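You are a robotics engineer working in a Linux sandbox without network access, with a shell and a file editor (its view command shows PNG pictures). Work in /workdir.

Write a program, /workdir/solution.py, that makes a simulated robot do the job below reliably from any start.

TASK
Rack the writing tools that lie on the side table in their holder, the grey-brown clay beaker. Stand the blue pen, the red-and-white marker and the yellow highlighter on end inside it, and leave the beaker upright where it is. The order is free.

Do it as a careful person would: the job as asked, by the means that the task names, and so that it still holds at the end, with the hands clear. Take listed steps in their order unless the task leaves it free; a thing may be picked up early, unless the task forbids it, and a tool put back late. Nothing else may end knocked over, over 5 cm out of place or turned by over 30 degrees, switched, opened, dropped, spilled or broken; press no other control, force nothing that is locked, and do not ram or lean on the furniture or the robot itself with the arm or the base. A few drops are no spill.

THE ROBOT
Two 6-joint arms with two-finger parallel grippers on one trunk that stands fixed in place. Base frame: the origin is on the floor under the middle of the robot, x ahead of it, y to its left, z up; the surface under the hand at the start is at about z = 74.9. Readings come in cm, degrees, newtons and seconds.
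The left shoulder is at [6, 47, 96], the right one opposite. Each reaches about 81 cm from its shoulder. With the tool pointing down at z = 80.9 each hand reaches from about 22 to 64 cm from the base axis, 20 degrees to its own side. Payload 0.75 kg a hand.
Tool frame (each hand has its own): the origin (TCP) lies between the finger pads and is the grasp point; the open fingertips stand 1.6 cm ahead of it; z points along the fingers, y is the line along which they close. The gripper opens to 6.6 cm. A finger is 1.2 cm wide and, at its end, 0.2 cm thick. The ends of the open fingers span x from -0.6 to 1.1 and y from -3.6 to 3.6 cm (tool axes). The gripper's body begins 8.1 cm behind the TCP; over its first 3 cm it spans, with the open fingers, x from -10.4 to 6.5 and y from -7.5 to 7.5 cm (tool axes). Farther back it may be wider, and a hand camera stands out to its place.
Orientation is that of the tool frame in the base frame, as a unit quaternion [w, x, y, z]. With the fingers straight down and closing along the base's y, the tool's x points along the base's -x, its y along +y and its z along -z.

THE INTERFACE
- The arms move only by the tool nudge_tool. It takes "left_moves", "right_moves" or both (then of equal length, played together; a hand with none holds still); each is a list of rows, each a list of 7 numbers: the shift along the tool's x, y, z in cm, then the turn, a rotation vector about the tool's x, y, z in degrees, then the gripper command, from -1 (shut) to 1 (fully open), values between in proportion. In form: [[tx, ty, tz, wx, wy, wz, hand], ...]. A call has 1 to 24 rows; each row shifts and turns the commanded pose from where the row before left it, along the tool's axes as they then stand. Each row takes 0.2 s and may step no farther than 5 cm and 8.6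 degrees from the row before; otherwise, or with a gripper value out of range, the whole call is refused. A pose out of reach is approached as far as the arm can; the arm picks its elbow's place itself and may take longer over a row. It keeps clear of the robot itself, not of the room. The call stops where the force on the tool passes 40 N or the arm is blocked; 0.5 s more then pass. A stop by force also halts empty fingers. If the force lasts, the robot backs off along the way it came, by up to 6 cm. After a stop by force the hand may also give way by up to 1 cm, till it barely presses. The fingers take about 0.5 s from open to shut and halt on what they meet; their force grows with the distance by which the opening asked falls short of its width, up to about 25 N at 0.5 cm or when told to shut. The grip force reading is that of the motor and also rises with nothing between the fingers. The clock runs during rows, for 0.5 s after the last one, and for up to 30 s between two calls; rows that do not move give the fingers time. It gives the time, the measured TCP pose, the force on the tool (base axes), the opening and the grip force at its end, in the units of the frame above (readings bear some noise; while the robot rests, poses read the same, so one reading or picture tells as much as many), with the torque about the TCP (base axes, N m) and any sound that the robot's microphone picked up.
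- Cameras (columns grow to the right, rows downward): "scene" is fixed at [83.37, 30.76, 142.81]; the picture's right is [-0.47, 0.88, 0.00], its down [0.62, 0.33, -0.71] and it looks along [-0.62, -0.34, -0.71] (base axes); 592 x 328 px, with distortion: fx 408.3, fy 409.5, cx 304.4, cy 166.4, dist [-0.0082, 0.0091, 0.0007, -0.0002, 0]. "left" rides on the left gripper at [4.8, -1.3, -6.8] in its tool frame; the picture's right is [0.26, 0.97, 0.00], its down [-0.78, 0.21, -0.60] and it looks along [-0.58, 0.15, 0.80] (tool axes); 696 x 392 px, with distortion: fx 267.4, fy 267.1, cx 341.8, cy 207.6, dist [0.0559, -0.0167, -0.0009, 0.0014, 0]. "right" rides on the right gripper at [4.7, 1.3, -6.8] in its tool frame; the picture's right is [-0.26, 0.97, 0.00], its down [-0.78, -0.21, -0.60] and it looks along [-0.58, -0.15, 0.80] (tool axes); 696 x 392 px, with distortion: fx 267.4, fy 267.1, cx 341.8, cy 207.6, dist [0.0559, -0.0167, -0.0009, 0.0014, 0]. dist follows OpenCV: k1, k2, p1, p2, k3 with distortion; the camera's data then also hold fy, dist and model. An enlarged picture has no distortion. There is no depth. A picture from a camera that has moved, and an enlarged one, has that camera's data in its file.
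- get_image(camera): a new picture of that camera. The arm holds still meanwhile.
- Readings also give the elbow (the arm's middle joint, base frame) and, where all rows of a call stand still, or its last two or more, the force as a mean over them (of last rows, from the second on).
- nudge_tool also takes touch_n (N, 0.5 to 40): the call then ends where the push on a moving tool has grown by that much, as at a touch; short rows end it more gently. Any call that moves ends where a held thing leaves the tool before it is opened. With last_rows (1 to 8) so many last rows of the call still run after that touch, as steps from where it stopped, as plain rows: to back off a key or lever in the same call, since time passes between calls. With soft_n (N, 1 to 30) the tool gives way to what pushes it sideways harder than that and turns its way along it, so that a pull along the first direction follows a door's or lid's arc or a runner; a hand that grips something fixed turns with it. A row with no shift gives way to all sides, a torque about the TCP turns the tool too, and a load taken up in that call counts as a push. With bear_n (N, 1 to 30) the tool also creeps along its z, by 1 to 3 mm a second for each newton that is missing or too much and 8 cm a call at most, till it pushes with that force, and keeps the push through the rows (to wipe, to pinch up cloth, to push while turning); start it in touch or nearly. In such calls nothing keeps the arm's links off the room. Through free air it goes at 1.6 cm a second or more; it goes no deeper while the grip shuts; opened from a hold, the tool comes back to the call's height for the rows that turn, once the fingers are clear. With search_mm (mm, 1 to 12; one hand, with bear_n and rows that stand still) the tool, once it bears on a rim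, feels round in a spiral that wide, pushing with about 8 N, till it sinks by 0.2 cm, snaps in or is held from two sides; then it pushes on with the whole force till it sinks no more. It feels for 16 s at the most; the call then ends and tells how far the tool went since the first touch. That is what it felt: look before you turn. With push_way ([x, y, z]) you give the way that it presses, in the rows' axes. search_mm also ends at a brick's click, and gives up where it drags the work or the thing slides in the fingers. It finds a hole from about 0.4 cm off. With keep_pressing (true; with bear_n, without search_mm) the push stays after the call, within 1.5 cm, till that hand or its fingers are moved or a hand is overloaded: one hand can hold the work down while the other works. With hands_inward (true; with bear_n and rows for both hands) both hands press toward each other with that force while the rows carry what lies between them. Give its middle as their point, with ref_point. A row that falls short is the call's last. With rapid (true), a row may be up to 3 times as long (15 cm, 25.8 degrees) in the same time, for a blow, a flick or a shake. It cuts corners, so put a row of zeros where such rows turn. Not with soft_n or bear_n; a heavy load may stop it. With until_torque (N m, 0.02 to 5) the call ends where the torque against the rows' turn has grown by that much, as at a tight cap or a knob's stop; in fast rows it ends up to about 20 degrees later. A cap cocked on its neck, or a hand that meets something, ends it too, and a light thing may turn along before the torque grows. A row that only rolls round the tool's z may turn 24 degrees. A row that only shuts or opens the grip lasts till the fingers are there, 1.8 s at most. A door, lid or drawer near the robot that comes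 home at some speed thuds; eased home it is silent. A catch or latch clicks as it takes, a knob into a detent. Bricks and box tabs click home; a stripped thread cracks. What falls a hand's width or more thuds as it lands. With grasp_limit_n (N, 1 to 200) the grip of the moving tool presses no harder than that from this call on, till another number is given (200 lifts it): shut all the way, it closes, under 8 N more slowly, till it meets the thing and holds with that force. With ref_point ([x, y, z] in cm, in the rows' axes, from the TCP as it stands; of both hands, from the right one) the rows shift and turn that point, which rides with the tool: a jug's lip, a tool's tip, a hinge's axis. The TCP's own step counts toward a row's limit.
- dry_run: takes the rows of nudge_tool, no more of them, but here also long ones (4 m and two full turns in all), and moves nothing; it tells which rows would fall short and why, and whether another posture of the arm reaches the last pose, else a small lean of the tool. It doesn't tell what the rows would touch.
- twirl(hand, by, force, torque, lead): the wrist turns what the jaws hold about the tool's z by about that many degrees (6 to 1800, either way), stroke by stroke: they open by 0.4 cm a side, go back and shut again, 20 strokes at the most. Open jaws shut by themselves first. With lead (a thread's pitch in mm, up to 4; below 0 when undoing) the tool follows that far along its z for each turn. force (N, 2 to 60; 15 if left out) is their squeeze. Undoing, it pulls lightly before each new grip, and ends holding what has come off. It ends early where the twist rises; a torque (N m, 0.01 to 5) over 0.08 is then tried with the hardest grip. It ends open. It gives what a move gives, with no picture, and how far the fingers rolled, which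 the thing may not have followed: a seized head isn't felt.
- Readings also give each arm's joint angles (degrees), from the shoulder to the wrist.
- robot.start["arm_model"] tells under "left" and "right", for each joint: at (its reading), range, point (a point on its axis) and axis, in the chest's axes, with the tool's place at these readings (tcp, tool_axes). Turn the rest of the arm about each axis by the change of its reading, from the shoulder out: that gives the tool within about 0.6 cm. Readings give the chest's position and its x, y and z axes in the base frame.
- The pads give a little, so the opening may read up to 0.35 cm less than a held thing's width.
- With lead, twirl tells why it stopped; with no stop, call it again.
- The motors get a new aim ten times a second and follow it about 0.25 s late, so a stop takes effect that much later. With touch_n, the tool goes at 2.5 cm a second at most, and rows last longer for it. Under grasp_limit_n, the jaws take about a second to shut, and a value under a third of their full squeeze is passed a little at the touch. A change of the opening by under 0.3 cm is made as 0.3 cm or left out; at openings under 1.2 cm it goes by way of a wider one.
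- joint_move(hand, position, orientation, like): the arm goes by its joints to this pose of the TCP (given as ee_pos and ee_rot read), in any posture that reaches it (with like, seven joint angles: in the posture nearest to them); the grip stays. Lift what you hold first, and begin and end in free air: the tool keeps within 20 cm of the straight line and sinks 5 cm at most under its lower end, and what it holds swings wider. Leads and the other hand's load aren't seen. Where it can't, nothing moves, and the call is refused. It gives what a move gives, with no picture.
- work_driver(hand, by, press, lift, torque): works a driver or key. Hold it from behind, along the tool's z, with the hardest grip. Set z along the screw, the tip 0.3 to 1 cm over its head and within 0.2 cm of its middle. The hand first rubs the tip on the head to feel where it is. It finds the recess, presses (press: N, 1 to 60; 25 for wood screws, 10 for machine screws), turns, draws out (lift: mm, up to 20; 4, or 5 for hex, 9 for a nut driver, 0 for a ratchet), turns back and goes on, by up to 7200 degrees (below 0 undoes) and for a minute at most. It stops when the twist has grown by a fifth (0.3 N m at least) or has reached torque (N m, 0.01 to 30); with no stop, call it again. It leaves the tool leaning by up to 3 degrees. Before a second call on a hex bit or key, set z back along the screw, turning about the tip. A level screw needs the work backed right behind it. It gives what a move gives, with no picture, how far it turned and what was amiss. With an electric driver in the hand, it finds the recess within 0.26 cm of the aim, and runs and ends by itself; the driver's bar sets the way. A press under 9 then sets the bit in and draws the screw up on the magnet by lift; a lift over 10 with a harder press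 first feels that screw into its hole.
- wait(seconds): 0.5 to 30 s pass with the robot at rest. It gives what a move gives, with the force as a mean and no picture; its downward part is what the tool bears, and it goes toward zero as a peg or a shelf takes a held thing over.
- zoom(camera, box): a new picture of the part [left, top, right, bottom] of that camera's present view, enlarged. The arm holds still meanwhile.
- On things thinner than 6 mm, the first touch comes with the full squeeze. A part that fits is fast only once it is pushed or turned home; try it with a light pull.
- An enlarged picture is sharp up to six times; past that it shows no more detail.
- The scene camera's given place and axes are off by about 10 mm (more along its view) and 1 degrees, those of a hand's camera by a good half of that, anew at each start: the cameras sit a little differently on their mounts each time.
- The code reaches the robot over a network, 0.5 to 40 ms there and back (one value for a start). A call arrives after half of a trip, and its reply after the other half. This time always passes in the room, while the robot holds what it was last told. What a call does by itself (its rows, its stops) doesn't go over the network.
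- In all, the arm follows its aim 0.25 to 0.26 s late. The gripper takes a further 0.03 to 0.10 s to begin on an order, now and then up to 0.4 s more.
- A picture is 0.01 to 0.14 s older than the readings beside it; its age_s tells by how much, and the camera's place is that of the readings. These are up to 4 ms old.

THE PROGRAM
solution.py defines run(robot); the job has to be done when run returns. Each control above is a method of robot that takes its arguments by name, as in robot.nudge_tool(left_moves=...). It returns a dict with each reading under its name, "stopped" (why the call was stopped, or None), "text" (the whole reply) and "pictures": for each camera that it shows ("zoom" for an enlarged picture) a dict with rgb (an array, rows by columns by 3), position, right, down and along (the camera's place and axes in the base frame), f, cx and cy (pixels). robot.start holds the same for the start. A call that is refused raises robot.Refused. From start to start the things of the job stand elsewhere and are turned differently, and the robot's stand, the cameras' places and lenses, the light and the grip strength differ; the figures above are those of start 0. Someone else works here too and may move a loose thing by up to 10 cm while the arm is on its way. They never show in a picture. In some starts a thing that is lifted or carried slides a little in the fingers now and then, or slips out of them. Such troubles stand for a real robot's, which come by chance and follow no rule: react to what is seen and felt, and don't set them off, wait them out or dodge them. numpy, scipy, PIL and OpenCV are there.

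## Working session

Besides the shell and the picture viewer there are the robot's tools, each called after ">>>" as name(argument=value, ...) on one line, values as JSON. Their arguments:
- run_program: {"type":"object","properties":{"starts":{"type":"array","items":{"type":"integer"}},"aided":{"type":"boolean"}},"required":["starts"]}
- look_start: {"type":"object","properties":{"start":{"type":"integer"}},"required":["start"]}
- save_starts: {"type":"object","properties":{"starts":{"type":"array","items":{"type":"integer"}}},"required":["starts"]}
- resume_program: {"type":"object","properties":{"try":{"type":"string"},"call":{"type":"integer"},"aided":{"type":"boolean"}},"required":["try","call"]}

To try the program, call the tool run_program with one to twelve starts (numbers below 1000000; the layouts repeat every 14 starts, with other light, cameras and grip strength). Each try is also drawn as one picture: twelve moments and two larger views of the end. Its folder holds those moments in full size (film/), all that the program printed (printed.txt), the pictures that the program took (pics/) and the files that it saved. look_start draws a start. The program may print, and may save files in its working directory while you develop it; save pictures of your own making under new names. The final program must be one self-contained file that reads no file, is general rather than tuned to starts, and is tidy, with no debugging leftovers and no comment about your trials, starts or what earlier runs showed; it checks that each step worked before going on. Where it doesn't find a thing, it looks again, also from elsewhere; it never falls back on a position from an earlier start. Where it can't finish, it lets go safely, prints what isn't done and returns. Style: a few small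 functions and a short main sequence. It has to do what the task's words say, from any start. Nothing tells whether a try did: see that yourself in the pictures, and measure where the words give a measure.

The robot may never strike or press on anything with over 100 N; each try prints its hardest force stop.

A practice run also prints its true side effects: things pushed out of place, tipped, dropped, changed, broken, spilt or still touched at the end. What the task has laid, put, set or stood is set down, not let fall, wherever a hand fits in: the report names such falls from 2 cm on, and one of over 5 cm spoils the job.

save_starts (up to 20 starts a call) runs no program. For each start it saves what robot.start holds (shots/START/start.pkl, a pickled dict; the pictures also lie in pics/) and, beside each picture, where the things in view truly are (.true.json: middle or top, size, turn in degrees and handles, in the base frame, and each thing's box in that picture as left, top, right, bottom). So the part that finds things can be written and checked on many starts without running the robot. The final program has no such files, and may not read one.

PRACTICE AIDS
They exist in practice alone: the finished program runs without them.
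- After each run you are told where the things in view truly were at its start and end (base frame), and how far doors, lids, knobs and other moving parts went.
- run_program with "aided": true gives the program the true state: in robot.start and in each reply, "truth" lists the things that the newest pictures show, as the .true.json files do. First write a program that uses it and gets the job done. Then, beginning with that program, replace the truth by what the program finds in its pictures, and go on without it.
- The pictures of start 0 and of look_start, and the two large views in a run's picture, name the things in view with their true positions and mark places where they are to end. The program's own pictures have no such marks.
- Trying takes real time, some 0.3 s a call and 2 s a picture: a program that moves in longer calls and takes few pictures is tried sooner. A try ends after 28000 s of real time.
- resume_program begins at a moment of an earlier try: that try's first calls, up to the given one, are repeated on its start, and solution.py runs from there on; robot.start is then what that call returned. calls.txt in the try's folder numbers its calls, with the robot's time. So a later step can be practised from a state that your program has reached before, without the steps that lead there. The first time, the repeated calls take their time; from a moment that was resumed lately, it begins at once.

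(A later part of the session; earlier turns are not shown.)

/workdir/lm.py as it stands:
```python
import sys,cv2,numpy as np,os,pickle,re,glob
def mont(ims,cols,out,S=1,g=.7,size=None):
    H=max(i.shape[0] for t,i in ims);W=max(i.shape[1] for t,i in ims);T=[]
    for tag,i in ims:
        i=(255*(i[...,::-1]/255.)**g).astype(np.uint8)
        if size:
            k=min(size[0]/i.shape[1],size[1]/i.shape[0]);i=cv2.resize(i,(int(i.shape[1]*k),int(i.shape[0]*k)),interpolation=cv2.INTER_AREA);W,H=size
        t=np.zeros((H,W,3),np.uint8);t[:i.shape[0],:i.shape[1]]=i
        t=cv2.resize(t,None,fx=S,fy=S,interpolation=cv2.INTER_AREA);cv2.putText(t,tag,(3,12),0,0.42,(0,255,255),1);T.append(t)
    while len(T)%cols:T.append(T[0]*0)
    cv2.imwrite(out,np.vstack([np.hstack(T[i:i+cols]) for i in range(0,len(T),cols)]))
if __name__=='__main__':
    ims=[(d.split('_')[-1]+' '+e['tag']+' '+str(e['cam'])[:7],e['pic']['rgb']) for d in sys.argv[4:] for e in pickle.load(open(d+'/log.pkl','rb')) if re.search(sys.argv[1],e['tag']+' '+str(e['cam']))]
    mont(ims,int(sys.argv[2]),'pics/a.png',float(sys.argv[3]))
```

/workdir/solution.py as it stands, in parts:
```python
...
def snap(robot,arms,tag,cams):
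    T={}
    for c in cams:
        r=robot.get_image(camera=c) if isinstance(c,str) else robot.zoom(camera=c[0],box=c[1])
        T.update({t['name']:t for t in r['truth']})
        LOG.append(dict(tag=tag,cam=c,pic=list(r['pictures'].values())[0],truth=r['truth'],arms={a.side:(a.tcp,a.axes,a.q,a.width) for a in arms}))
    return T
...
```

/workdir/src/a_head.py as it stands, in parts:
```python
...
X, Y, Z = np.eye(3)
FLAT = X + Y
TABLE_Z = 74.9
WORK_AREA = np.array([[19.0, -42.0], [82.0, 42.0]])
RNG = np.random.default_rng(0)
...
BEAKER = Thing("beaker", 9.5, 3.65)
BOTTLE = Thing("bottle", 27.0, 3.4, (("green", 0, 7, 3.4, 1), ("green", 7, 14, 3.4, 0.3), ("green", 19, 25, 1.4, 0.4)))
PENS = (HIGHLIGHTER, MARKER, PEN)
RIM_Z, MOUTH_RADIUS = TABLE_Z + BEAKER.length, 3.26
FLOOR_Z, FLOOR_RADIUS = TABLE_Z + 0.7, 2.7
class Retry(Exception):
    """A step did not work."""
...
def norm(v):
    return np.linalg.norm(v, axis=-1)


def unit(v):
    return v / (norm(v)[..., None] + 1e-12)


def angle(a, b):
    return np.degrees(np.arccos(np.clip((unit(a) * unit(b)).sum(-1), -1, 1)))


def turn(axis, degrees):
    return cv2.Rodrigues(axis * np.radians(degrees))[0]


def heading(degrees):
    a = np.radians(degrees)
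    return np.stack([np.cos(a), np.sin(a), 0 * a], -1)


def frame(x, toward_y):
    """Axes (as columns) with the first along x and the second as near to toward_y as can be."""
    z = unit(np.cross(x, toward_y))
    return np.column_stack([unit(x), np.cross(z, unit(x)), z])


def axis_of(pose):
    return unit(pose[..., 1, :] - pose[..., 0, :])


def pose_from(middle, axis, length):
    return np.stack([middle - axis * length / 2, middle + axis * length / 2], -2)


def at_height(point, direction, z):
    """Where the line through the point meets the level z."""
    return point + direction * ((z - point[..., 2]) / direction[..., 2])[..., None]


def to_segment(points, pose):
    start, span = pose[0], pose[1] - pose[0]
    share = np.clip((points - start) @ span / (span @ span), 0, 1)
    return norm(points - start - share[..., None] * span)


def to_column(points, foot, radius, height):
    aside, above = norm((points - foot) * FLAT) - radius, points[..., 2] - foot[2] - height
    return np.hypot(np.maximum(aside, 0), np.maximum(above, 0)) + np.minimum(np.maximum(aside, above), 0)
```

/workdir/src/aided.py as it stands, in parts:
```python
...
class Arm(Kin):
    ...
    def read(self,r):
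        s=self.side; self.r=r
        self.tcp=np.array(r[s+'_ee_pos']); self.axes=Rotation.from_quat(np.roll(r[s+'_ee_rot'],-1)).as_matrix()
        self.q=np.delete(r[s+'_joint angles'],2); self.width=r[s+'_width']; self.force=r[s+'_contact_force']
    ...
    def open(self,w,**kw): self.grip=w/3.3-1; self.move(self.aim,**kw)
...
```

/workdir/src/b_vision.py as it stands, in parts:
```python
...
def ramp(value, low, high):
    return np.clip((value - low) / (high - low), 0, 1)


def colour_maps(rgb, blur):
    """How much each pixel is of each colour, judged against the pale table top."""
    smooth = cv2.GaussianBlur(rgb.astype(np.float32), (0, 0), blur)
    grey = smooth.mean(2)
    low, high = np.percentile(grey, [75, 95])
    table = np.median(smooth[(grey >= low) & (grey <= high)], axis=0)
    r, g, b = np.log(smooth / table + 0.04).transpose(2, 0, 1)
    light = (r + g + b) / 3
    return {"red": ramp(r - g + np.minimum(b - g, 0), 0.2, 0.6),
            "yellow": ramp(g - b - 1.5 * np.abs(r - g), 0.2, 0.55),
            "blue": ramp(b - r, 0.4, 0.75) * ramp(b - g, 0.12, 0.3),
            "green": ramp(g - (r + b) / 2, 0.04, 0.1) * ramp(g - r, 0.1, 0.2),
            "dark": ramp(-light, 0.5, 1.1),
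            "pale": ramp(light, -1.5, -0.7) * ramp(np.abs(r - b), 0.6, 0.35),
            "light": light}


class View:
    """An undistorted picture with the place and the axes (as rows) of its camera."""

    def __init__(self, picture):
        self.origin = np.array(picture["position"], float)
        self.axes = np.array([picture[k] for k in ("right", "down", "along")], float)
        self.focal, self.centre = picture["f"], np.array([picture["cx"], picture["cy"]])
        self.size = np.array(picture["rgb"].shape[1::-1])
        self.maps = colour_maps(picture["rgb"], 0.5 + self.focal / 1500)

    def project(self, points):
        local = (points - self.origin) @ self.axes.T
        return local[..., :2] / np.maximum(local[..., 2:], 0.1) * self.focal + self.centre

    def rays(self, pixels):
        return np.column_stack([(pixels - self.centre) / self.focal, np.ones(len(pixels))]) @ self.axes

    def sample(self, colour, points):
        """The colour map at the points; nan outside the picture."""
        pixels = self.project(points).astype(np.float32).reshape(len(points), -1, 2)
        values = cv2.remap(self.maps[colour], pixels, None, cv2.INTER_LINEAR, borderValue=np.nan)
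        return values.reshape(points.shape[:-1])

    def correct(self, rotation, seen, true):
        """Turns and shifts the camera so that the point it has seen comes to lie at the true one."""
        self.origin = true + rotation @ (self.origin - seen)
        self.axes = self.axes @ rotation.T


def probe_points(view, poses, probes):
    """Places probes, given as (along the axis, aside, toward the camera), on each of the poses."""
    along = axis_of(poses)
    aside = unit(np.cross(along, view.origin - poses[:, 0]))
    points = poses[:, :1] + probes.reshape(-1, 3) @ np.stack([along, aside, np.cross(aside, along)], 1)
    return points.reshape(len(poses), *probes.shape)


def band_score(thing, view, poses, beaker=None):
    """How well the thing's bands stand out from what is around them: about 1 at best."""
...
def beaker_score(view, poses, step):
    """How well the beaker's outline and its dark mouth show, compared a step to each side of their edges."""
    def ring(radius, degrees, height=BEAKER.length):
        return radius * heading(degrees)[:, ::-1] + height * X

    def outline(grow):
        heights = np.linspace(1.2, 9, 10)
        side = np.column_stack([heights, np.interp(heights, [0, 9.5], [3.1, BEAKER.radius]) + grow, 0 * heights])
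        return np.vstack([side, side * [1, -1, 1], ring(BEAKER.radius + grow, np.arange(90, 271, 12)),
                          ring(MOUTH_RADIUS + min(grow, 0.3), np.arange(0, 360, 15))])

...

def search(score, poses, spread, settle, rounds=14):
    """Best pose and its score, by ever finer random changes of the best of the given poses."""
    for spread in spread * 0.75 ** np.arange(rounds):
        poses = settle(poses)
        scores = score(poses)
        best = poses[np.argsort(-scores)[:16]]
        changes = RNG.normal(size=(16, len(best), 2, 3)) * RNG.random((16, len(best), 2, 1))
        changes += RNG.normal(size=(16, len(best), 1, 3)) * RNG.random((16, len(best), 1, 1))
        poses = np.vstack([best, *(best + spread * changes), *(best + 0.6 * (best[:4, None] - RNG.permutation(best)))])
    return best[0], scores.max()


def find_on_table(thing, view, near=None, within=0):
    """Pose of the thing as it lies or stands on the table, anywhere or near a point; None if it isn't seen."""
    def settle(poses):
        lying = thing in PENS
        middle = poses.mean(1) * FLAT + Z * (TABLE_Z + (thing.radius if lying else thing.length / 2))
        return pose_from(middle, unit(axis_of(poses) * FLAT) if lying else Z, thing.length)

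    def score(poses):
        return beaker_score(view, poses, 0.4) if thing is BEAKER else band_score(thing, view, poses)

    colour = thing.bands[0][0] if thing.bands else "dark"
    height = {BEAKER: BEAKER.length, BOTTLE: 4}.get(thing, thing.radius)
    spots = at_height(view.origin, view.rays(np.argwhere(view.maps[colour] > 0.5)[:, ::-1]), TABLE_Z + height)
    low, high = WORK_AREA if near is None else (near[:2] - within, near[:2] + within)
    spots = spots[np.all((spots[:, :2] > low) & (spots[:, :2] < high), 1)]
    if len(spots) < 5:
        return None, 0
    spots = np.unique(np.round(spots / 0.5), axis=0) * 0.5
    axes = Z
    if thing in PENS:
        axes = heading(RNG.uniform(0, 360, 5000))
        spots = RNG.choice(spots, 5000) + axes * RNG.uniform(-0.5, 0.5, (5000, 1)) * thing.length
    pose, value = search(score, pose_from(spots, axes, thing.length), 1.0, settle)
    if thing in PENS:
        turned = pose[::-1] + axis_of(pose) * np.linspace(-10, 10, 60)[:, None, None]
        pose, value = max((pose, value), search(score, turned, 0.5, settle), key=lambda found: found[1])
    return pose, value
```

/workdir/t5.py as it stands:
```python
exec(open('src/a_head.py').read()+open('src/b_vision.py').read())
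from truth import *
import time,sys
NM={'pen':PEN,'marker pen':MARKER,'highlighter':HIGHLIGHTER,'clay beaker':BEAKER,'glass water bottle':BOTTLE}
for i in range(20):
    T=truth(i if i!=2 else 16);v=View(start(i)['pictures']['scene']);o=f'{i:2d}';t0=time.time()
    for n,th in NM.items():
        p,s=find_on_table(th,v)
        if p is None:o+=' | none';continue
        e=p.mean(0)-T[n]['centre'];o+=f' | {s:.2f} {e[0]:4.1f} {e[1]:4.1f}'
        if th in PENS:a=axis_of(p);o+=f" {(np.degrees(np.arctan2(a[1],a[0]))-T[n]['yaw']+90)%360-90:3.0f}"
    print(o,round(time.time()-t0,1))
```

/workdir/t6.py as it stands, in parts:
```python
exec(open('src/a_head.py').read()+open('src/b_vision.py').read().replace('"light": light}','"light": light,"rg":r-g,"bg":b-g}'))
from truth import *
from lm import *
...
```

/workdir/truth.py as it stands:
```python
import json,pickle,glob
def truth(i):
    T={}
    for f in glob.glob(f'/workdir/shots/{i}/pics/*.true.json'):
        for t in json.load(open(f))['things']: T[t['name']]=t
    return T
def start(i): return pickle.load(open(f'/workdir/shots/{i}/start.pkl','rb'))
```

View /workdir/pics/a.png

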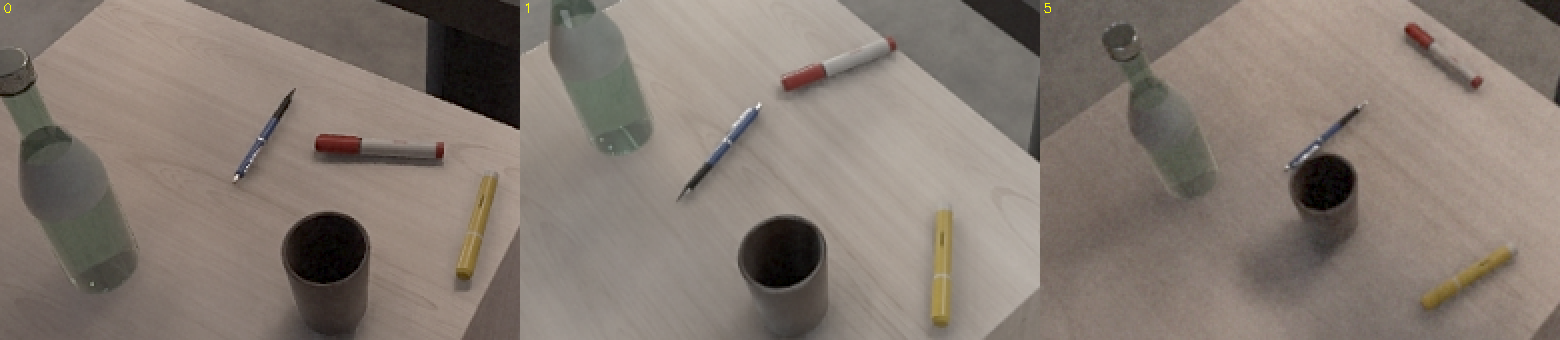

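```bash
cd /workdir; python3 - <<'E'
s=open('src/b_vision.py').read()
s=s.replace('''ramp(r - g + np.minimum(b - g, 0), 0.2, 0.6)''','''ramp(r - g + np.minimum(b - g, 0), 0.15, 0.6)''')
s=s.replace('''ramp(g - b - 1.5 * np.abs(r - g), 0.2, 0.55)''','''ramp(g - b - 1.5 * np.abs(r - g), 0.12, 0.5)''')
s=s.replace('''ramp(b - r, 0.4, 0.75) * ramp(b - g, 0.12, 0.3)''','''ramp(np.minimum(b - r, 1.6 * (b - g)), 0.18, 0.55)''')
s=s.replace('''ramp(g - (r + b) / 2, 0.04, 0.1) * ramp(g - r, 0.1, 0.2)''','''ramp(np.minimum(2 * g - r - b, 2 * (g - r)), 0.06, 0.17)''')
open('src/b_vision.py','w').write(s)
s=open('src/a_head.py').read()
s=s.replace('(("green", 0, 7, 3.4, 1), ("green", 7, 14, 3.4, 0.3), ("green", 19, 25, 1.4, 0.4))','(("green", 0.5, 9.5, 3.4, 1), ("green", 19, 25, 1.4, 0.6))')
open('src/a_head.py','w').write(s)
E
python3 t5.py | cut -d'|' -f1,2,6; cat > t7.py <<'E'
exec(open('src/a_head.py').read()+open('src/b_vision.py').read())
from lm import *
import time
np.set_printoptions(precision=1,suppress=True,linewidth=200)
ims=[]
for i in range(6):
  for cam in('scene','left','right'):
    o=[]
    for e in pickle.load(open(f'runs/004_start{i}/log.pkl','rb')):
        if e['cam'][0]!=cam or not re.search('above|in10|after',e['tag']):continue
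        c=np.array([t for t in e['truth'] if t['name']=='clay beaker'][0]['centre']);v=View(e['pic'])
        p,s=find_on_table(BEAKER,v,c,12)
        ray=unit(p[0]-v.origin);ps=p+ray*np.linspace(-6,6,50)[:,None,None]
        st=lambda P:pose_from(P.mean(1),axis_of(P),9.5)
        for step in(.35,.12):
            q,s2=search(lambda P:beaker_score(v,P,step)-(angle(axis_of(P),Z)/60)**2,ps,step*3,st);ps=q+unit(q.mean(0)-v.origin)*np.linspace(-5,5,50)[:,None,None]
        o.append([s,s2,*(q[1]-c-Z*4.8),norm(q.mean(0)-v.origin)-norm(c-v.origin),*np.degrees(axis_of(q)[:2])])
    if o:
        o=np.array(o);print(i,cam,len(o),'min',o[:,:2].min(0).round(2).tolist(),'med',np.median(o[:,1]).round(2),np.median(o[:,2:],0),'sd',o[:,2:].std(0))
E
python3 t7.py
```

```text
 0 | 0.26 -1.9 -0.3   1 | 0.76 -2.7 -2.3 0.6
 1 | 0.33 -1.2  0.5   1 | 0.83 -1.0 -0.5 0.6
 2 | 0.43 -1.9  1.5   3 | 0.83 -1.5  2.5 0.6
 3 | 0.28 -0.2  1.1  -2 | 0.14 -7.0  9.9 0.6
 4 | 0.27 -0.9 -0.3   1 | 0.03 -4.0  1.9 0.5
 5 | 0.11 -0.5 -0.1  -0 | 0.62 -1.9 -1.7 0.6
 6 | 0.33  0.2  1.7   0 | 0.84  0.3  1.1 0.6
 7 | 0.31 -2.6 -0.6   2 | 0.24 -10.0 -5.6 0.5
 8 | 0.04  1.1 -0.2  -1 | 0.11 -7.1 -5.3 0.6
 9 | 0.32  0.8  0.1  -2 | 0.76  1.0 -2.2 0.6
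10 | 0.32 -0.6 -1.5   1 | 0.59 -0.7 -2.7 0.6
11 | 0.48  0.8  0.8  -1 | 0.01 -42.1 -17.5 0.5
12 | 0.49  2.5 -2.9   1 | 0.80  3.7 -3.1 0.6
13 | 0.37  0.7 -0.0   2 | 0.84  1.0 -0.4 0.6
14 | 0.16 -1.3 -0.5  -2 | 0.82 -2.1 -0.8 0.6
15 | 0.27  0.2 -0.6   1 | 0.81  0.5 -1.2 0.6
16 | 0.38 -0.9  1.0   2 | 0.40 -1.7  2.4 0.6
17 | 0.43 -0.1  0.5   0 | 0.12 -3.4  9.9 0.6
18 | 0.09 -0.8 -0.6   0 | 0.86 -0.6  0.1 0.6
19 | 0.16  0.1 -0.4  -1 | 0.77 -0.3 -2.0 0.5
0 scene 3 min [0.94, 0.89] med 0.89 [-1.2  0.3  1.  -0.5  1.2  0.6] sd [0.1 0.  0.1 0.1 0.4 0.8]
0 right 3 min [0.75, 0.61] med 0.67 [ 0.4  0.8  0.5  0.3 -1.6 -2. ] sd [0.3 0.3 0.3 0.6 0.3 2.4]
1 scene 6 min [0.8, 0.7] med 0.79 [-0.6  0.2  0.   0.   0.8  0.5] sd [0.  0.1 0.3 0.3 0.9 0.4]
1 left 3 min [0.84, 0.71] med 0.76 [-0.2  0.9 -1.6  0.6  1.1  0.9] sd [0.2 0.2 0.3 0.5 1.  0.2]
1 right 3 min [0.81, 0.72] med 0.79 [-0.1  0.4 -0.   0.3 -1.1 -2.1] sd [0.  0.  0.  0.  0.3 0.5]
2 scene 9 min [0.49, 0.41] med 0.65 [-1.4  0.4  2.3 -0.9  1.3 -2.2] sd [2.9 3.5 0.8 3.6 1.3 3.4]
2 left 6 min [0.79, 0.61] med 0.64 [ 2.2  0.1 -0.8  1.7 -1.   3.1] sd [0.1 0.1 0.1 0.2 0.5 0.4]
2 right 3 min [0.81, 0.72] med 0.73 [-1.4 -1.9 -0.3 -1.4  0.7  1.2] sd [0.  0.  0.1 0.1 0.1 0. ]
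3 scene 6 min [0.75, 0.57] med 0.66 [-0.8  2.  -1.4  2.4 -0.8 -1.3] sd [0.5 0.7 0.8 1.2 0.8 1.5]
3 right 6 min [0.41, 0.3] med 0.45 [-0.1  0.9 -0.7  0.8  2.7  4.7] sd [4.2 2.9 1.1 4.  2.4 4.7]
4 scene 9 min [0.84, 0.73] med 0.83 [-0.7 -0.1  0.5 -0.3  2.  -1.7] sd [0.2 0.2 0.4 0.5 0.8 0.3]
4 left 3 min [0.62, 0.62] med 0.62 [ 0.  -0.5  0.1  0.2 -1.3  1.3] sd [0.  0.1 0.  0.  0.6 0.9]
4 right 6 min [0.74, 0.64] med 0.69 [-0.9 -2.7 -1.9 -0.1  0.   1.6] sd [0.4 0.3 0.6 0.9 0.6 1.7]
5 scene 9 min [0.86, 0.82] med 0.85 [-1.3 -0.5 -1.2  1.6  0.8  1.8] sd [0.1 0.1 0.3 0.3 1.  0.4]
5 left 6 min [0.35, 0.24] med 0.25 [ 7.4  5.2  0.3  0.3 -0.9  4.7] sd [1.2 1.7 0.2 2.1 0.8 1.6]
5 right 3 min [0.86, 0.8] med 0.82 [ 0.  -0.2  1.3 -0.8 -2.5 -3. ] sd [0.  0.  0.  0.  0.6 0.4]
```

```bash
cd /workdir; cat >> lm.py <<'E'
def draw(im,v,th,p,col=(0,255,0)):
    if p is None:return im
    a=(p[1]-p[0])/np.linalg.norm(p[1]-p[0]);n=np.cross(a,v.origin-p[0]);n/=np.linalg.norm(n);m=np.cross(n,a)
    t=np.linspace(0,6.2832,40)[:,None];C=np.cos(t)*n+np.sin(t)*m
    if th.name=='beaker':L=[p[1]+3.65*C,p[1]+3.26*C,p[0]+3.1*C]
    else:L=[np.array([p[0]+n*th.radius,p[1]+n*th.radius,p[1]-n*th.radius,p[0]-n*th.radius,p[0]+n*th.radius])]
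    cv2.polylines(im,[np.int32(np.clip(v.project(l),-5000,5000)*8) for l in L],False,col,1,cv2.LINE_AA,3);return im
E
cat > t8.py <<'E'
exec(open('src/a_head.py').read()+open('src/b_vision.py').read())
from lm import *
ims=[]
for i,cam,pat in((0,'right','in10'),(3,'right','in10|after'),(5,'left','in10 p'),(3,'scene','in10 m'),(4,'left','in10')):
    for e in pickle.load(open(f'runs/004_start{i}/log.pkl','rb')):
        if e['cam'][0]!=cam or not re.search(pat,e['tag']):continue
        c=np.array([t for t in e['truth'] if t['name']=='clay beaker'][0]['centre']);v=View(e['pic'])
        p,s=find_on_table(BEAKER,v,c,12)
        ray=unit(p[0]-v.origin);ps=p+ray*np.linspace(-6,6,50)[:,None,None]
        st=lambda P:pose_from(P.mean(1),axis_of(P),9.5)
        for step in(.35,.12):
            q,s2=search(lambda P:beaker_score(v,P,step)-(angle(axis_of(P),Z)/60)**2,ps,step*3,st);ps=q+unit(q.mean(0)-v.origin)*np.linspace(-5,5,50)[:,None,None]
        ims.append((f'{i} {cam} {s:.2f} {s2:.2f}',draw(e['pic']['rgb'].copy(),v,BEAKER,q)[:,150:540]))
mont(ims,4,'pics/a.png')
E
python3 t8.py
```

```text
(no output)
```

View /workdir/pics/a.png

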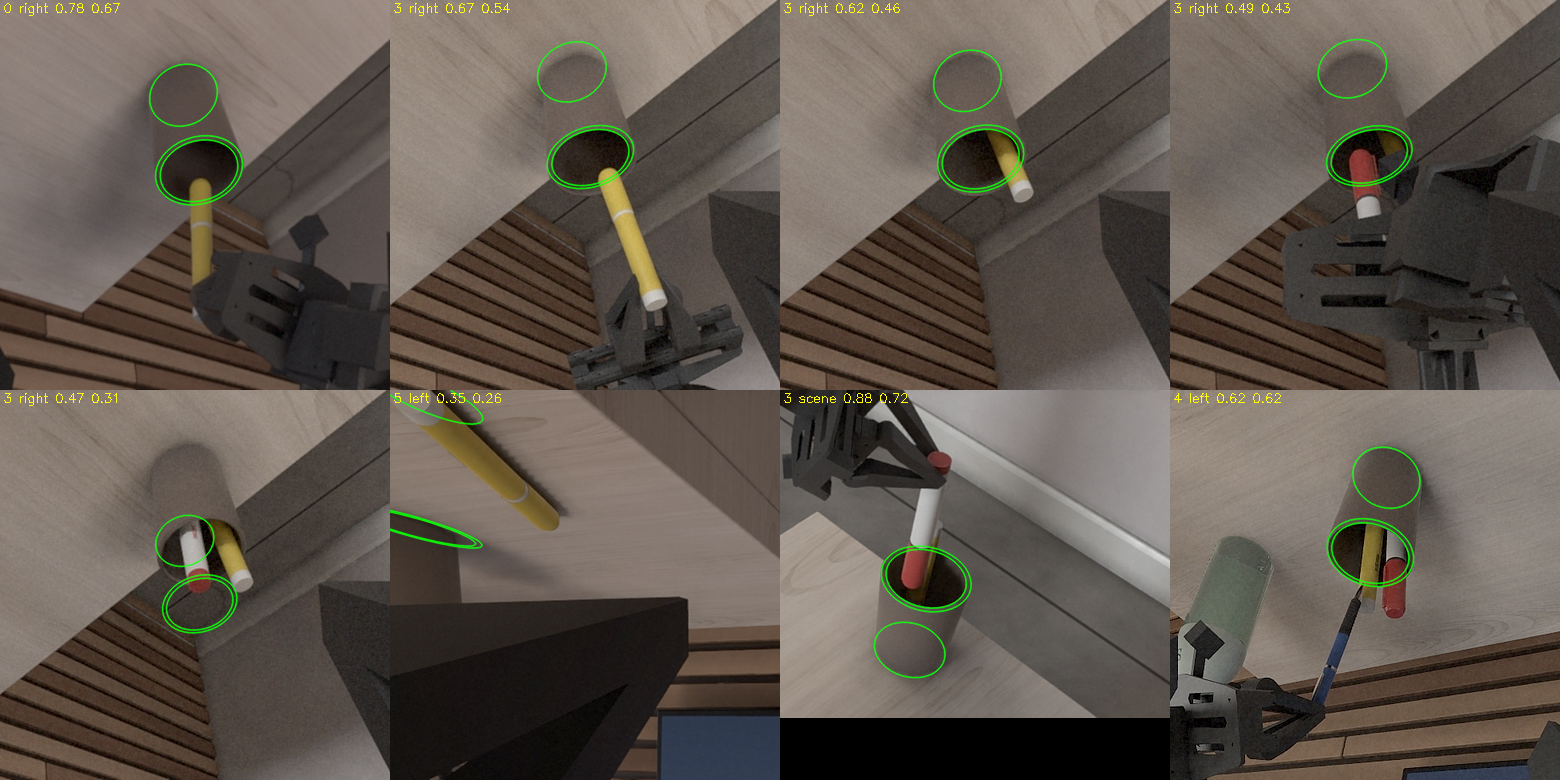

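```bash
cd /workdir; grep -n -A3 '== pen' runs/004_start5/out.txt | cut -c1-150; grep travel runs/004_start5/out.txt; python3 - <<'E'
import pickle
for e in pickle.load(open('runs/004_start5/log.pkl','rb')):
    if e['tag']=='above pen' or e['tag']=='after marker pen':print(e['cam'],e['arms']['left'][0],e['arms']['left'][2],e['arms']['right'][0],e['pic']['position'],e['pic']['f'],e['pic']['cx'],e['pic']['cy'])
s=open('src/b_vision.py').read()
s=s.replace('''"light": light}''','''"light": light,
            "clay": 3 * np.clip(r - g, -0.15, 0.1) - light}''')
a=s.index("        return np.vstack([side, side *");b=s.index("def search")
s=s[:a]+'''        return np.vstack([side, side * [1, -1, 1], ring(3.0 + grow, np.arange(-50, 51, 20), 0.1),
                          ring(BEAKER.radius + grow, np.arange(90, 271, 15)),
                          ring(MOUTH_RADIUS + min(grow, 0.25), np.arange(0, 360, 10))])

    def sample(colour, probes):
        return view.sample(colour, probe_points(view, poses, probes))

    edges = np.tanh((sample("clay", outline(-step)) - sample("clay", outline(step))) / 0.25)
    mouth = sample("light", np.vstack([ring(r, np.arange(0, 360, 30)) for r in (1.2, 2.4)]))
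    wall = sample("light", ring(3.5, np.arange(-50, 51, 25), 7))
    depth = np.median(wall, 1) - np.percentile(mouth, 20, 1)
    return np.nan_to_num(edges).mean(1) * ramp(np.nan_to_num(depth), 0, 0.45)


'''+s[b:]
open('src/b_vision.py','w').write(s)
E
python3 t7.py; python3 t5.py | cut -d'|' -f5 | tr '\n' ';'
```

```text
59:== pen right 28 0 8.6 {'name': 'pen', 'centre': [50.2, -14.1, 75.4], 'size': [14.2, 1.2, 1.0], 'yaw': 180.0, 'tilt': 0, 'foot_top_z': [74.9, 75.9]}
60-  travel 0 2 qerr [ -27.4  -17.3   80.3 -180.9  -52.1  184.9]
61-  travel 0 26 qerr [-0.2 -0.7 -0.1  0.9  0.7 -0.4]
62-hover      t=86.8 aim [ 45.3 -14.1  81.6] err [ 0.05 -0.23  0.6 ] [ 0.3  0.2 -0.9] q [  48.   32.   96.  -35.   38. -106.] F [3.9, 3.0, 4.7] w 3.96
  travel 0 18 qerr [ 0.5  1.6 -1.5 -0.4  1.5  0.5]
  travel 0 18 qerr [ 0.1  1.5 -1.1 -0.2  1.4  0.3]
  travel 0 4 qerr [ 0.2  1.4 -0.9  0.1  1.1 -0.1]
  travel 0 30 qerr [-0.1 -0.7 -0.1  0.9  0.9 -0.4]
  travel 0 58 qerr [-0.1 -0.3  0.2  1.3  0.2 -1.4]
  travel 0 22 qerr [ -27.4  -17.    80.6 -180.7  -52.   184.8]
  travel 0 2 qerr [ -27.4  -17.    80.6 -180.7  -52.   184.8]
  travel 0 18 qerr [-0.1 -0.7  1.8  0.2 -0.7  0.3]
  travel 2 29 qerr [-0.   2.3 -0.6  1.3  0.5 -1.3]
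  travel 0 30 qerr [-0.2  1.8 -1.7 -0.2  1.  -0.1]
  travel 0 2 qerr [ -27.4  -17.3   80.3 -180.9  -52.1  184.9]
  travel 0 26 qerr [-0.2 -0.7 -0.1  0.9  0.7 -0.4]
  travel 7 37 qerr [ 0.1  0.3 -0.3  1.1  1.2 -1.7]
  travel 0 22 qerr [ 0.2  1.3 -0.9 -0.1  0.4  0.3]
scene [38.82 39.99 92.28] [  13.   -14.8  156.4 -175.2   18.9  174.5] [ 38.39 -23.56 114.79] [ 77.39  27.68 154.39] 375.5 304.4 166.4
right [38.82 39.99 92.28] [  13.   -14.8  156.4 -175.2   18.9  174.5] [ 38.39 -23.56 114.79] [ 31.99 -27.72 118.17] 267.4 341.8 207.6
('left', [0, 0, 102, 223]) [38.82 39.99 92.28] [  13.   -14.8  156.4 -175.2   18.9  174.5] [ 38.39 -23.56 114.79] [30.45 40.66 91.88] 486.6 659.9 361.9
('scene', [181, 151, 310, 281]) [38.82 39.99 92.28] [  13.   -14.8  156.4 -175.2   18.9  174.5] [ 38.39 -23.56 114.79] [ 77.39  27.68 154.39] 950.6 445.1 38.8
left [39.03 39.93 92.52] [  13.   -14.9  155.9 -175.4   18.8  174.6] [ 60.72  -4.   101.46] [30.65 40.62 92.08] 267.4 341.8 207.6
right [39.03 39.93 92.52] [  13.   -14.9  155.9 -175.4   18.8  174.6] [ 60.72  -4.   101.46] [ 52.59  -5.7  101.64] 267.4 341.8 207.6
('left', [0, 0, 101, 219]) [39.03 39.93 92.52] [  13.   -14.9  155.9 -175.4   18.8  174.6] [ 60.72  -4.   101.46] [30.65 40.62 92.08] 495.4 672.0 368.4
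('scene', [181, 151, 310, 280]) [39.03 39.93 92.52] [  13.   -14.9  155.9 -175.4   18.8  174.6] [ 60.72  -4.   101.46] [ 77.39  27.68 154.39] 957.9 446.2 39.1
0 scene 3 min [0.92, 0.9] med 0.91 [-1.1  0.5  1.5 -1.1 -0.1 -0.5] sd [0.2 0.1 0.3 0.4 1.  0.6]
0 right 3 min [0.83, 0.71] med 0.78 [-0.   0.4  0.9 -0.4 -3.  -0.8] sd [0.2 0.1 0.1 0.2 1.1 0.2]
1 scene 6 min [0.78, 0.74] med 0.81 [-0.6  0.4  0.5 -0.6 -1.6 -0.8] sd [0.1 0.2 0.3 0.3 0.4 0.3]
1 left 3 min [0.88, 0.77] med 0.79 [-0.7  1.3 -0.9 -0.3  1.7 -0.2] sd [0.  0.  0.  0.  0.3 0.5]
1 right 3 min [0.88, 0.78] med 0.85 [-0.2  0.3  0.2  0.  -0.8 -1.9] sd [0.1 0.1 0.  0.1 0.2 0.2]
2 scene 9 min [0.56, 0.42] med 0.69 [-0.9 -0.8  3.6 -2.8 -1.  -0.7] sd [1.7 3.2 1.2 3.3 0.9 1. ]
2 left 6 min [0.82, 0.63] med 0.67 [ 1.9  0.4 -0.4  0.9 -0.6  1. ] sd [0.1 0.1 0.1 0.2 0.5 0.6]
2 right 3 min [0.88, 0.81] med 0.82 [-1.3 -1.9 -0.3 -1.4  0.7  0.9] sd [0.  0.  0.  0.  0.4 0.2]
3 scene 6 min [0.84, 0.67] med 0.78 [-0.6  1.6 -0.9  1.8 -0.2 -1.5] sd [0.1 0.2 0.2 0.3 0.4 0.4]
3 right 6 min [0.49, 0.47] med 0.57 [-0.5  0.4  0.   0.1  0.1 -1.3] sd [0.6 1.1 1.5 1.9 1.9 0.6]
4 scene 9 min [0.85, 0.75] med 0.85 [-0.2 -0.6  1.5 -1.5  0.4 -0.9] sd [0.2 0.2 0.3 0.4 0.4 0.4]
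4 left 3 min [0.68, 0.64] med 0.65 [-0.1 -0.5  0.1  0.2 -0.9  0.1] sd [0.2 0.4 0.4 0.5 0.4 2. ]
4 right 6 min [0.81, 0.73] med 0.82 [-1.  -2.7 -1.9 -0.3  0.4  1.9] sd [0.  0.1 0.1 0.1 0.2 0.3]
5 scene 9 min [0.83, 0.8] med 0.86 [-1.2 -0.2 -0.6  0.8 -1.7 -0.1] sd [0.1 0.2 0.3 0.4 0.8 1. ]
5 left 6 min [0.41, 0.31] med 0.34 [ 8.8  3.4 -0.   2.6 -1.1  4.5] sd [0.5 0.7 0.1 0.9 0.8 0.9]
5 right 3 min [0.92, 0.89] med 0.9 [-0.2 -0.3  1.6 -1.3 -1.1 -2. ] sd [0.1 0.1 0.2 0.2 0.2 0.1]
 1.00 -1.8 -0.0 ; 0.95 -0.9  0.3 ; 0.94 -2.5  2.4 ; 0.96 -0.3  0.9 ; 0.99 -1.0  0.2 ; 0.97 -1.0 -0.1 ; 1.00  0.4  0.8 ; 0.92 -1.7 -0.9 ; 0.98  1.0 -0.4 ; 0.99  0.6  0.2 ; 0.96 -0.0 -1.1 ; 0.99  1.1  1.0 ; 0.97  2.5 -2.3 ; 1.00  1.1 -0.4 ; 0.99 -1.7 -0.3 ; 0.97  0.6 -0.1 ; 0.99 -1.2  1.1 ; 0.95  0.4  0.7 ; 1.00 -0.7 -0.1 ; 0.96 -0.1  0.0 ;
```

```bash
cd /workdir; sed -n '44,58p' runs/004_start5/out.txt | grep -v 'in hand' | cut -c1-150; grep -n nudge runs/004_start5/calls.txt | sed -n '36,44p' | cut -c1-330
```

```text
place [1.9 9.4] [[ 50.  50.  67. -73.  50. 108.]
 [ 49.  37.  62. -61.  56.  88.]]
  travel 2 29 qerr [-0.   2.3 -0.6  1.3  0.5 -1.3]
above      t=65.9 aim [ 57.6  -9.3 101.4] err [-0.04  0.16 -2.44] [-1.8  2.3 -0. ] q [ 49.  40.  62. -60.  56.  86.] F [16.5, 20.1, -0.8] w 1.55 
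in13       t=67.0 aim [ 56.2  -6.9 100.1] err [-0.13 -0.21 -0.29] [-0.5  1.2  0.2] q [ 52.  40.  60. -60.  58.  88.] F [-15.0, -21.0, -2.6] w 1.55 
in10       t=67.9 aim [56.4 -6.7 97.1] err [-0.23 -0.18  0.41] [ 0.1  0.6 -0.2] q [ 52.  42.  62. -63.  57.  93.] F [4.9, 5.7, 6.1] w 1.55 
in5        t=68.9 aim [56.5 -6.7 91.7] err [-0.23 -0.    0.34] [ 0.2  0.5 -0.1] q [ 52.  46.  65. -68.  53. 101.] F [2.8, 6.1, 4.7] w 1.55 
in0        t=69.8 aim [56.5 -6.9 86.8] err [-0.34  0.04  0.34] [ 0.2  0.4 -0. ] q [ 52.  50.  67. -72.  51. 109.] F [3.0, 6.2, 3.9] w 1.55 
open       t=71.4 aim [56.5 -6.9 86.8] err [-0.35  0.03  0.2 ] [0.1 0.6 0. ] q [ 52.  50.  67. -72.  51. 109.] F [-4.1, -7.2, 0.7] w 2.95 
back       t=72.5 aim [52.1 -6.4 92.2] err [-0.23 -0.17 -2.02] [-1.5  1.2  0. ] q [ 56.  43.  74. -70.  55. 108.] F [14.0, 17.7, -5.8] w 2.95 
  travel 0 30 qerr [-0.2  1.8 -1.7 -0.2  1.  -0.1]
{'name': 'marker pen', 'centre': [56.5, -5.9, 81.9], 'size': [13.5, 2.0, 1.8], 'yaw': 39.0, 'tilt': 116, 'foot_top_z': [75.4, 88.5]} {'name': 'clay be
59:59 65.9 s nudge_tool
64:64 67.0 s nudge_tool
65:65 67.9 s nudge_tool
68:68 68.9 s nudge_tool
71:71 69.8 s nudge_tool
74:74 71.4 s nudge_tool
75:75 72.5 s nudge_tool
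76:76 77.8 s nudge_tool
77:77 79.6 s nudge_tool
```

```bash
cd /workdir; sed -n '19,31p' runs/004_start5/out.txt | grep -v 'in hand' | cut -c1-130
```

```text
 [ 57.  42.  62. -76.  43.  95.]]
  travel 0 58 qerr [-0.1 -0.3  0.2  1.3  0.2 -1.4]
above      t=36.5 aim [ 53.7  -1.9 100.4] err [-0.05  0.25 -0.03] [0.5 0.6 0.1] q [ 57.  42.  62. -74.  43.  94.] F [-10.5, 20.8, 
in13       t=37.8 aim [ 57.9 -16.5 119.6] err [ -2.93  10.35 -13.08] [0.2 0.  0.2] q [ 58.  61.  15. -54.  57.  62.] F [-4.9, 12.6
in10       t=38.5 aim [ 60.9 -26.9 116.6] err [ -5.88  20.64 -10.51] [0.5 0.4 0.2] q [ 58.  61.  14. -54.  58.  62.] F [-4.0, 8.8,
in5        t=39.2 aim [ 63.8 -37.2 122.1] err [ -8.83  30.93 -16.02] [0.5 0.4 0.2] q [ 58.  61.  14. -54.  58.  62.] F [-2.7, 9.3,
in0        t=40.0 aim [ 66.8 -47.5 122.6] err [-11.8   41.14 -16.62] [0.5 0.3 0.1] q [ 58.  62.  13. -53.  58.  61.] F [-1.8, 7.1,
open       t=40.9 aim [ 66.8 -47.5 122.6] err [-11.8   41.04 -17.29] [ 1.   0.9 -0.1] q [ 58.  63.  12. -53.  58.  61.] F [-0.6, -
back       t=42.2 aim [ 62.2 -46.5 127.3] err [-11.48  40.53 -19.17] [ 2.1  1.2 -0. ] q [ 62.  47.  36. -59.  56.  70.] F [17.5, -
  travel 0 22 qerr [ -27.4  -17.    80.6 -180.7  -52.   184.8]
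{'name': 'highlighter', 'centre': [52.1, 10.7, 75.7], 'size': [12.2, 1.7, 1.7], 'yaw': -24.0, 'tilt': 54, 'foot_top_z': [74.5, 76.
```

```bash
cd /workdir; python3 - <<'E'
s=open('src/b_vision.py').read()
a=s.index('class View');b=s.index('def probe_points')
s=s[:a]+'''class View:
    """An undistorted picture with the place and the axes (as rows) of its camera."""

    def __init__(self, robot, camera, box=None):
        self.robot, self.camera = robot, camera
        whole = [0, 0, *robot.start["pictures"][camera]["rgb"].shape[1::-1]]
        picture = robot.zoom(camera=camera, box=box or whole)["pictures"]["zoom"]
        self.origin = np.array(picture["position"], float)
        self.axes = np.array([picture[k] for k in ("right", "down", "along")], float)
        self.focal, self.centre = picture["f"], np.array([picture["cx"], picture["cy"]])
        self.size = np.array(picture["rgb"].shape[1::-1])
        self.maps = colour_maps(picture["rgb"], 0.5 + self.focal / 1500)
        self.picture = picture  # dev

    def project(self, points):
        local = (points - self.origin) @ self.axes.T
        return local[..., :2] / np.maximum(local[..., 2:], 0.1) * self.focal + self.centre

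    def rays(self, pixels):
        return np.column_stack([(pixels - self.centre) / self.focal, np.ones(len(pixels))]) @ self.axes

    def sample(self, colour, points):
        """The colour map at the points; nan outside the picture."""
        pixels = self.project(points).astype(np.float32).reshape(len(points), -1, 2)
        values = cv2.remap(self.maps[colour], pixels, None, cv2.INTER_LINEAR, borderValue=np.nan)
        return values.reshape(points.shape[:-1])

    def closer(self, point, radius):
        """A new, enlarged picture of what lies around the point, with this view's camera pose."""
        middle = np.clip(self.project(point), 0, self.size)
        half = max(20, self.focal * radius / norm(point - self.origin))
        box = np.clip([middle - half, middle + half], 0, self.size - 1)
        view = View(self.robot, self.camera, box.astype(int).ravel().tolist())
        view.origin, view.axes = self.origin, self.axes
        return view


'''+s[b:]
a=s.index('def find_on_table')
s=s[:a]+s[a:].replace('''"""Pose of the thing as it lies or stands on the table, anywhere or near a point; None if it isn't seen."""''','''"""Pose and score of the thing as it lies or stands on the table, anywhere or near a point."""''')
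s+='''def find_closely(thing, view, near=None, within=0):
    """Finds the thing on the table in a whole picture, then once more in an enlarged one."""
    pose, _ = find_on_table(thing, view, near, within)
    if pose is None:
        return None, 0
    middle = pose.mean(0)
    return find_on_table(thing, view.closer(middle, thing.length / 2 + 3), middle, 9)


def view_beaker(robot, camera):
    """Whole and close view, levelled by the beaker's axis, and where they have its foot; None if it isn't seen."""
    whole = View(robot, camera)
    pose, score = find_on_table(BEAKER, whole)
    note("beaker0", [whole], BEAKER, pose, score=score)  # dev
    if score < 0.35:
        return None
    close = whole.closer(pose[1] + 4 * Z, 14)
    for step in (0.35, 0.12):
        starts = pose + unit(pose[1] - close.origin) * np.linspace(-6, 6, 50)[:, None, None]
        pose, score = search(lambda poses: beaker_score(close, poses, step) - (angle(axis_of(poses), Z) / 50) ** 2,
                             starts, 3 * step, lambda poses: pose_from(poses.mean(1), axis_of(poses), BEAKER.length))
    note("beaker1", [close], BEAKER, pose, score=score)  # dev
    if score < 0.45:
        return None
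    level = swing(axis_of(pose), Z)
    foot = close.origin + level @ (pose[0] - close.origin)
    whole.axes = close.axes = close.axes @ level.T
    return whole, close, foot


def find_in_air(pen, views, expected, doubt):
    """Pose of a held pen from several views, given that it lies within about doubt of the expected one."""
    def score(poses):
        strain = (norm(poses.mean(1) - expected.mean(0)) / doubt) ** 2
        strain += (angle(axis_of(poses), axis_of(expected)) / (5 * doubt)) ** 2
        return sum(band_score(pen, view, poses) for view in views) - 0.05 * np.log1p(strain)

    starts = expected + doubt * (RNG.normal(size=(6000, 1, 3)) + RNG.normal(size=(6000, 2, 3)) / 3)
    pose, _ = max((search(score, part, 1.5, lambda poses: pose_from(poses.mean(1), axis_of(poses), pen.length), 16)
                   for part in np.split(starts, 3)), key=lambda found: found[1])
    support = sorted(band_score(pen, view, pose[None])[0] for view in views)
    note("air", views, pen, pose, support=support, shift=pose - expected)  # dev
    if support[-2] < 0.15:
        raise Retry(f"the {pen.name} is not seen in the hand")
    return pose


def find_in_beaker(pen, views, beaker, last):
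    """Pose of the pen if two of the views show it standing in the beaker, else None."""
    def inside(points, radius):
        off = (points - beaker[0]) * FLAT
        return beaker[0] * FLAT + unit(off) * np.minimum(norm(off), radius - pen.radius)[:, None]

    def settle(poses):
        foot = inside(poses[:, 0], FLOOR_RADIUS) + Z * (FLOOR_Z + 0.2)
        axis = unit(inside(at_height(foot, poses[:, 1] - foot, RIM_Z), MOUTH_RADIUS) + Z * RIM_Z - foot)
        return np.stack([foot, foot + axis * pen.length], 1)

    def stand(order):
        def score(poses):
            strain = np.minimum(norm(poses[:, 0] - last[::order][0]), 4)
            return sum(band_score(pen, view, poses[:, ::order], beaker) for view in views) - 0.03 * strain

        pose, value = search(score, beaker + RNG.uniform(-3, 3, (2500, 2, 3)) * FLAT, 1.0, settle)
        return pose[::order], value

    pose, _ = max(stand(1), stand(-1), key=lambda found: found[1])
    support = sorted(band_score(pen, view, pose[None], beaker)[0] for view in views)
    note("racked", views, pen, pose, support=support, rel=pose - beaker[0])  # dev
    return pose if support[-2] > 0.06 else None


def camera_offset(shut, opened, tcp, axes):
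    """How far a hand camera sits from where it is read, from where it shows the shut fingertips."""
    tip, shoulders = np.array([0.6, 0, 1.6]), np.array([[3, -2.6, -4], [3, 2.6, -4]])
    edges = tcp + np.vstack(np.linspace([tip, tip], tip + 0.35 * (shoulders - tip), 16)) @ axes.T
    _, aside, inward = frame(tcp + axes @ tip - shut.origin, axes[:, 1]).T
    steps = np.arange(-1.8, 1.8, 0.05)
    shifts = np.array([a * aside + b * inward for a in steps for b in steps])
    shut.maps["finger"] = ramp(opened.maps["light"] - shut.maps["light"], 0.1, 0.4)
    score = sum(np.sign(depth) * shut.sample("finger", shifts[:, None] + edges + depth * inward).mean(1) / 2
                for depth in (-0.15, -0.04, 0.04, 0.15))
    note("fingers", [shut], None, edges + shifts[np.nanargmax(score)], score=np.nanmax(score), off=shifts[np.nanargmax(score)] @ axes)  # dev
    return -shifts[np.nanargmax(score)] if np.nanmax(score) > 0.4 else np.zeros(3)


'''
open('src/b_vision.py','w').write(s)
s=open('src/a_head.py').read()
s=s.replace('''def heading(''','''def swing(a, b):
    """The least rotation that takes the direction a to b."""
    return turn(unit(np.cross(a, b)), angle(a, b))


def heading(''')
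open('src/a_head.py','w').write(s)
E
cat > src/c_arm.py <<'E'
# ---------------------------------------------------------------- arms

UPPER_ARM, FOREARM, HAND, ELBOW_BEND = 30.59, 30.0, 19.97, 11.3
JOINT_LOW, JOINT_HIGH = np.array([[-100, -90, 24, -165, 14, -165], [100, 66, 165, 165, 110, 165]])
CAMERA = np.array([4.8, 0, -6.8])
# The hand's shape as balls (x, y, z, radius) in the tool frame; a finger's y counts from its pad.
FINGER_BALLS = np.array([(0, 0.1, 0.9, 0.7), (0, 0.3, -0.6, 1.2), (0, 0.6, -2.6, 1.9),
                         (1.5, 1.5, -5, 1.6), (-1.5, 1.5, -5, 1.6), (0, 1.5, -7, 2.2)])
PALM_BALLS = np.array([(x, y, -9.8, 1.9) for x in (-1.3, 1.3) for y in (-6, -3, 0, 3, 6)]
                      + [(-8, 0, -10.8, 3), (-4, 0, -12.5, 2), (5.2, 0, -7.4, 1.9),
                         (0, 0, -13.5, 3), (0, 0, -17, 3), (0, 0, -20, 3.3)])


@dataclass
class Grip:
    """A pen in a hand: its pose in the tool frame, gripped end first, and the order (1 or -1) of those ends."""
    pen: Thing
    pose: np.ndarray
    order: int

    def hand_pose(self, target, closing):
        """TCP and tool axes that put the pen at the target pose, the fingers closing along about that direction."""
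        axes = frame(axis_of(target), closing) @ frame(axis_of(self.pose), Y).T
        return target[1] - axes @ self.pose[1], axes


class Arm:
    """Kinematics, readings and commanded pose (aim) of one arm."""

    def __init__(self, robot, side):
        self.robot, self.side, self.sign = robot, side, 1 if side == "right" else -1
        self.shoulder = np.add(robot.start["chest position"], robot.start["arm_model"][side]["point"][1])
        self.read(robot.start)
        self.aim, self.aim_axes, self.opening = self.tcp, self.axes, 6.6
        self.grip = None

    def read(self, reply):
        self.tcp = np.array(reply[f"{self.side}_ee_pos"])
        self.axes = Rotation.from_quat(np.roll(reply[f"{self.side}_ee_rot"], -1)).as_matrix()
        self.joints = np.delete(reply[f"{self.side}_joint angles"], 2)
        self.width, self.push = reply[f"{self.side}_width"], reply[f"{self.side}_contact_force"][2]
        self.eye = self.tcp + self.axes @ CAMERA

    def forward(self, q):
        """TCP, tool axes and elbow at the joint angles q."""
        waist = turn(Z, self.sign * q[0])
        elbow = self.shoulder + waist @ turn(Y, q[1] + ELBOW_BEND) @ Z * UPPER_ARM
        forearm = waist @ turn(Y, q[1] + q[2])
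        axes = forearm @ turn(Z, self.sign * q[3]) @ turn(Y, q[4]) @ turn(Z, self.sign * q[5])
        return elbow + forearm[:, 2] * FOREARM + axes[:, 2] * HAND, axes, elbow

    def inverse(self, tcp, axes, spare=0):
        """Joint angles for the pose that keep so many degrees from their limits, or None."""
        wrist = tcp - HAND * axes[:, 2] - self.shoulder
        reach = norm(wrist)
        if not 10 < reach < UPPER_ARM + FOREARM:
            return None
        bearing, slope = np.degrees(np.arctan2(wrist[1], wrist[0])), angle(wrist, Z)
        at_shoulder, at_wrist = (np.degrees(np.arccos((reach ** 2 + a ** 2 - b ** 2) / (2 * reach * a)))
                                 for a, b in ((UPPER_ARM, FOREARM), (FOREARM, UPPER_ARM)))
        rest = (turn(Z, bearing) @ turn(Y, slope + at_wrist)).T @ axes
        roll, spin = np.degrees(np.arctan2([rest[1, 2], rest[2, 1]], [rest[0, 2], -rest[2, 0]]))
        q = np.array([self.sign * bearing, slope - at_shoulder - ELBOW_BEND, at_shoulder + at_wrist + ELBOW_BEND,
                      self.sign * roll, angle(rest[:, 2], Z), self.sign * spin])
        return q if np.all((q > JOINT_LOW + spare) & (q < JOINT_HIGH - spare)) else None

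    def balls(self, q, opening):
        """Middles and radii of balls that fill the fingers (first), the hand and the arm."""
        tcp, axes, elbow = self.forward(q)
        finger = FINGER_BALLS + [0, opening / 2, 0, 0]
        hand = np.vstack([finger, finger * [1, -1, 1, 1], PALM_BALLS])
        links = np.vstack(np.linspace([self.shoulder, tcp - HAND * axes[:, 2]], elbow, 8))
        return np.vstack([tcp + hand[:, :3] @ axes.T, links]), np.r_[hand[:, 3], np.full(len(links), 3.2)]

    def held_pose(self):
        return self.tcp + self.grip.pose @ self.axes.T

    def follow(self, poses):
        """Moves the aim through the poses; raises Retry if the arm is stopped or loses what it holds."""
        rows = []
        for tcp, axes in poses:
            shift, twist = tcp - self.aim, Rotation.from_matrix(self.aim_axes.T @ axes).as_rotvec(degrees=True)
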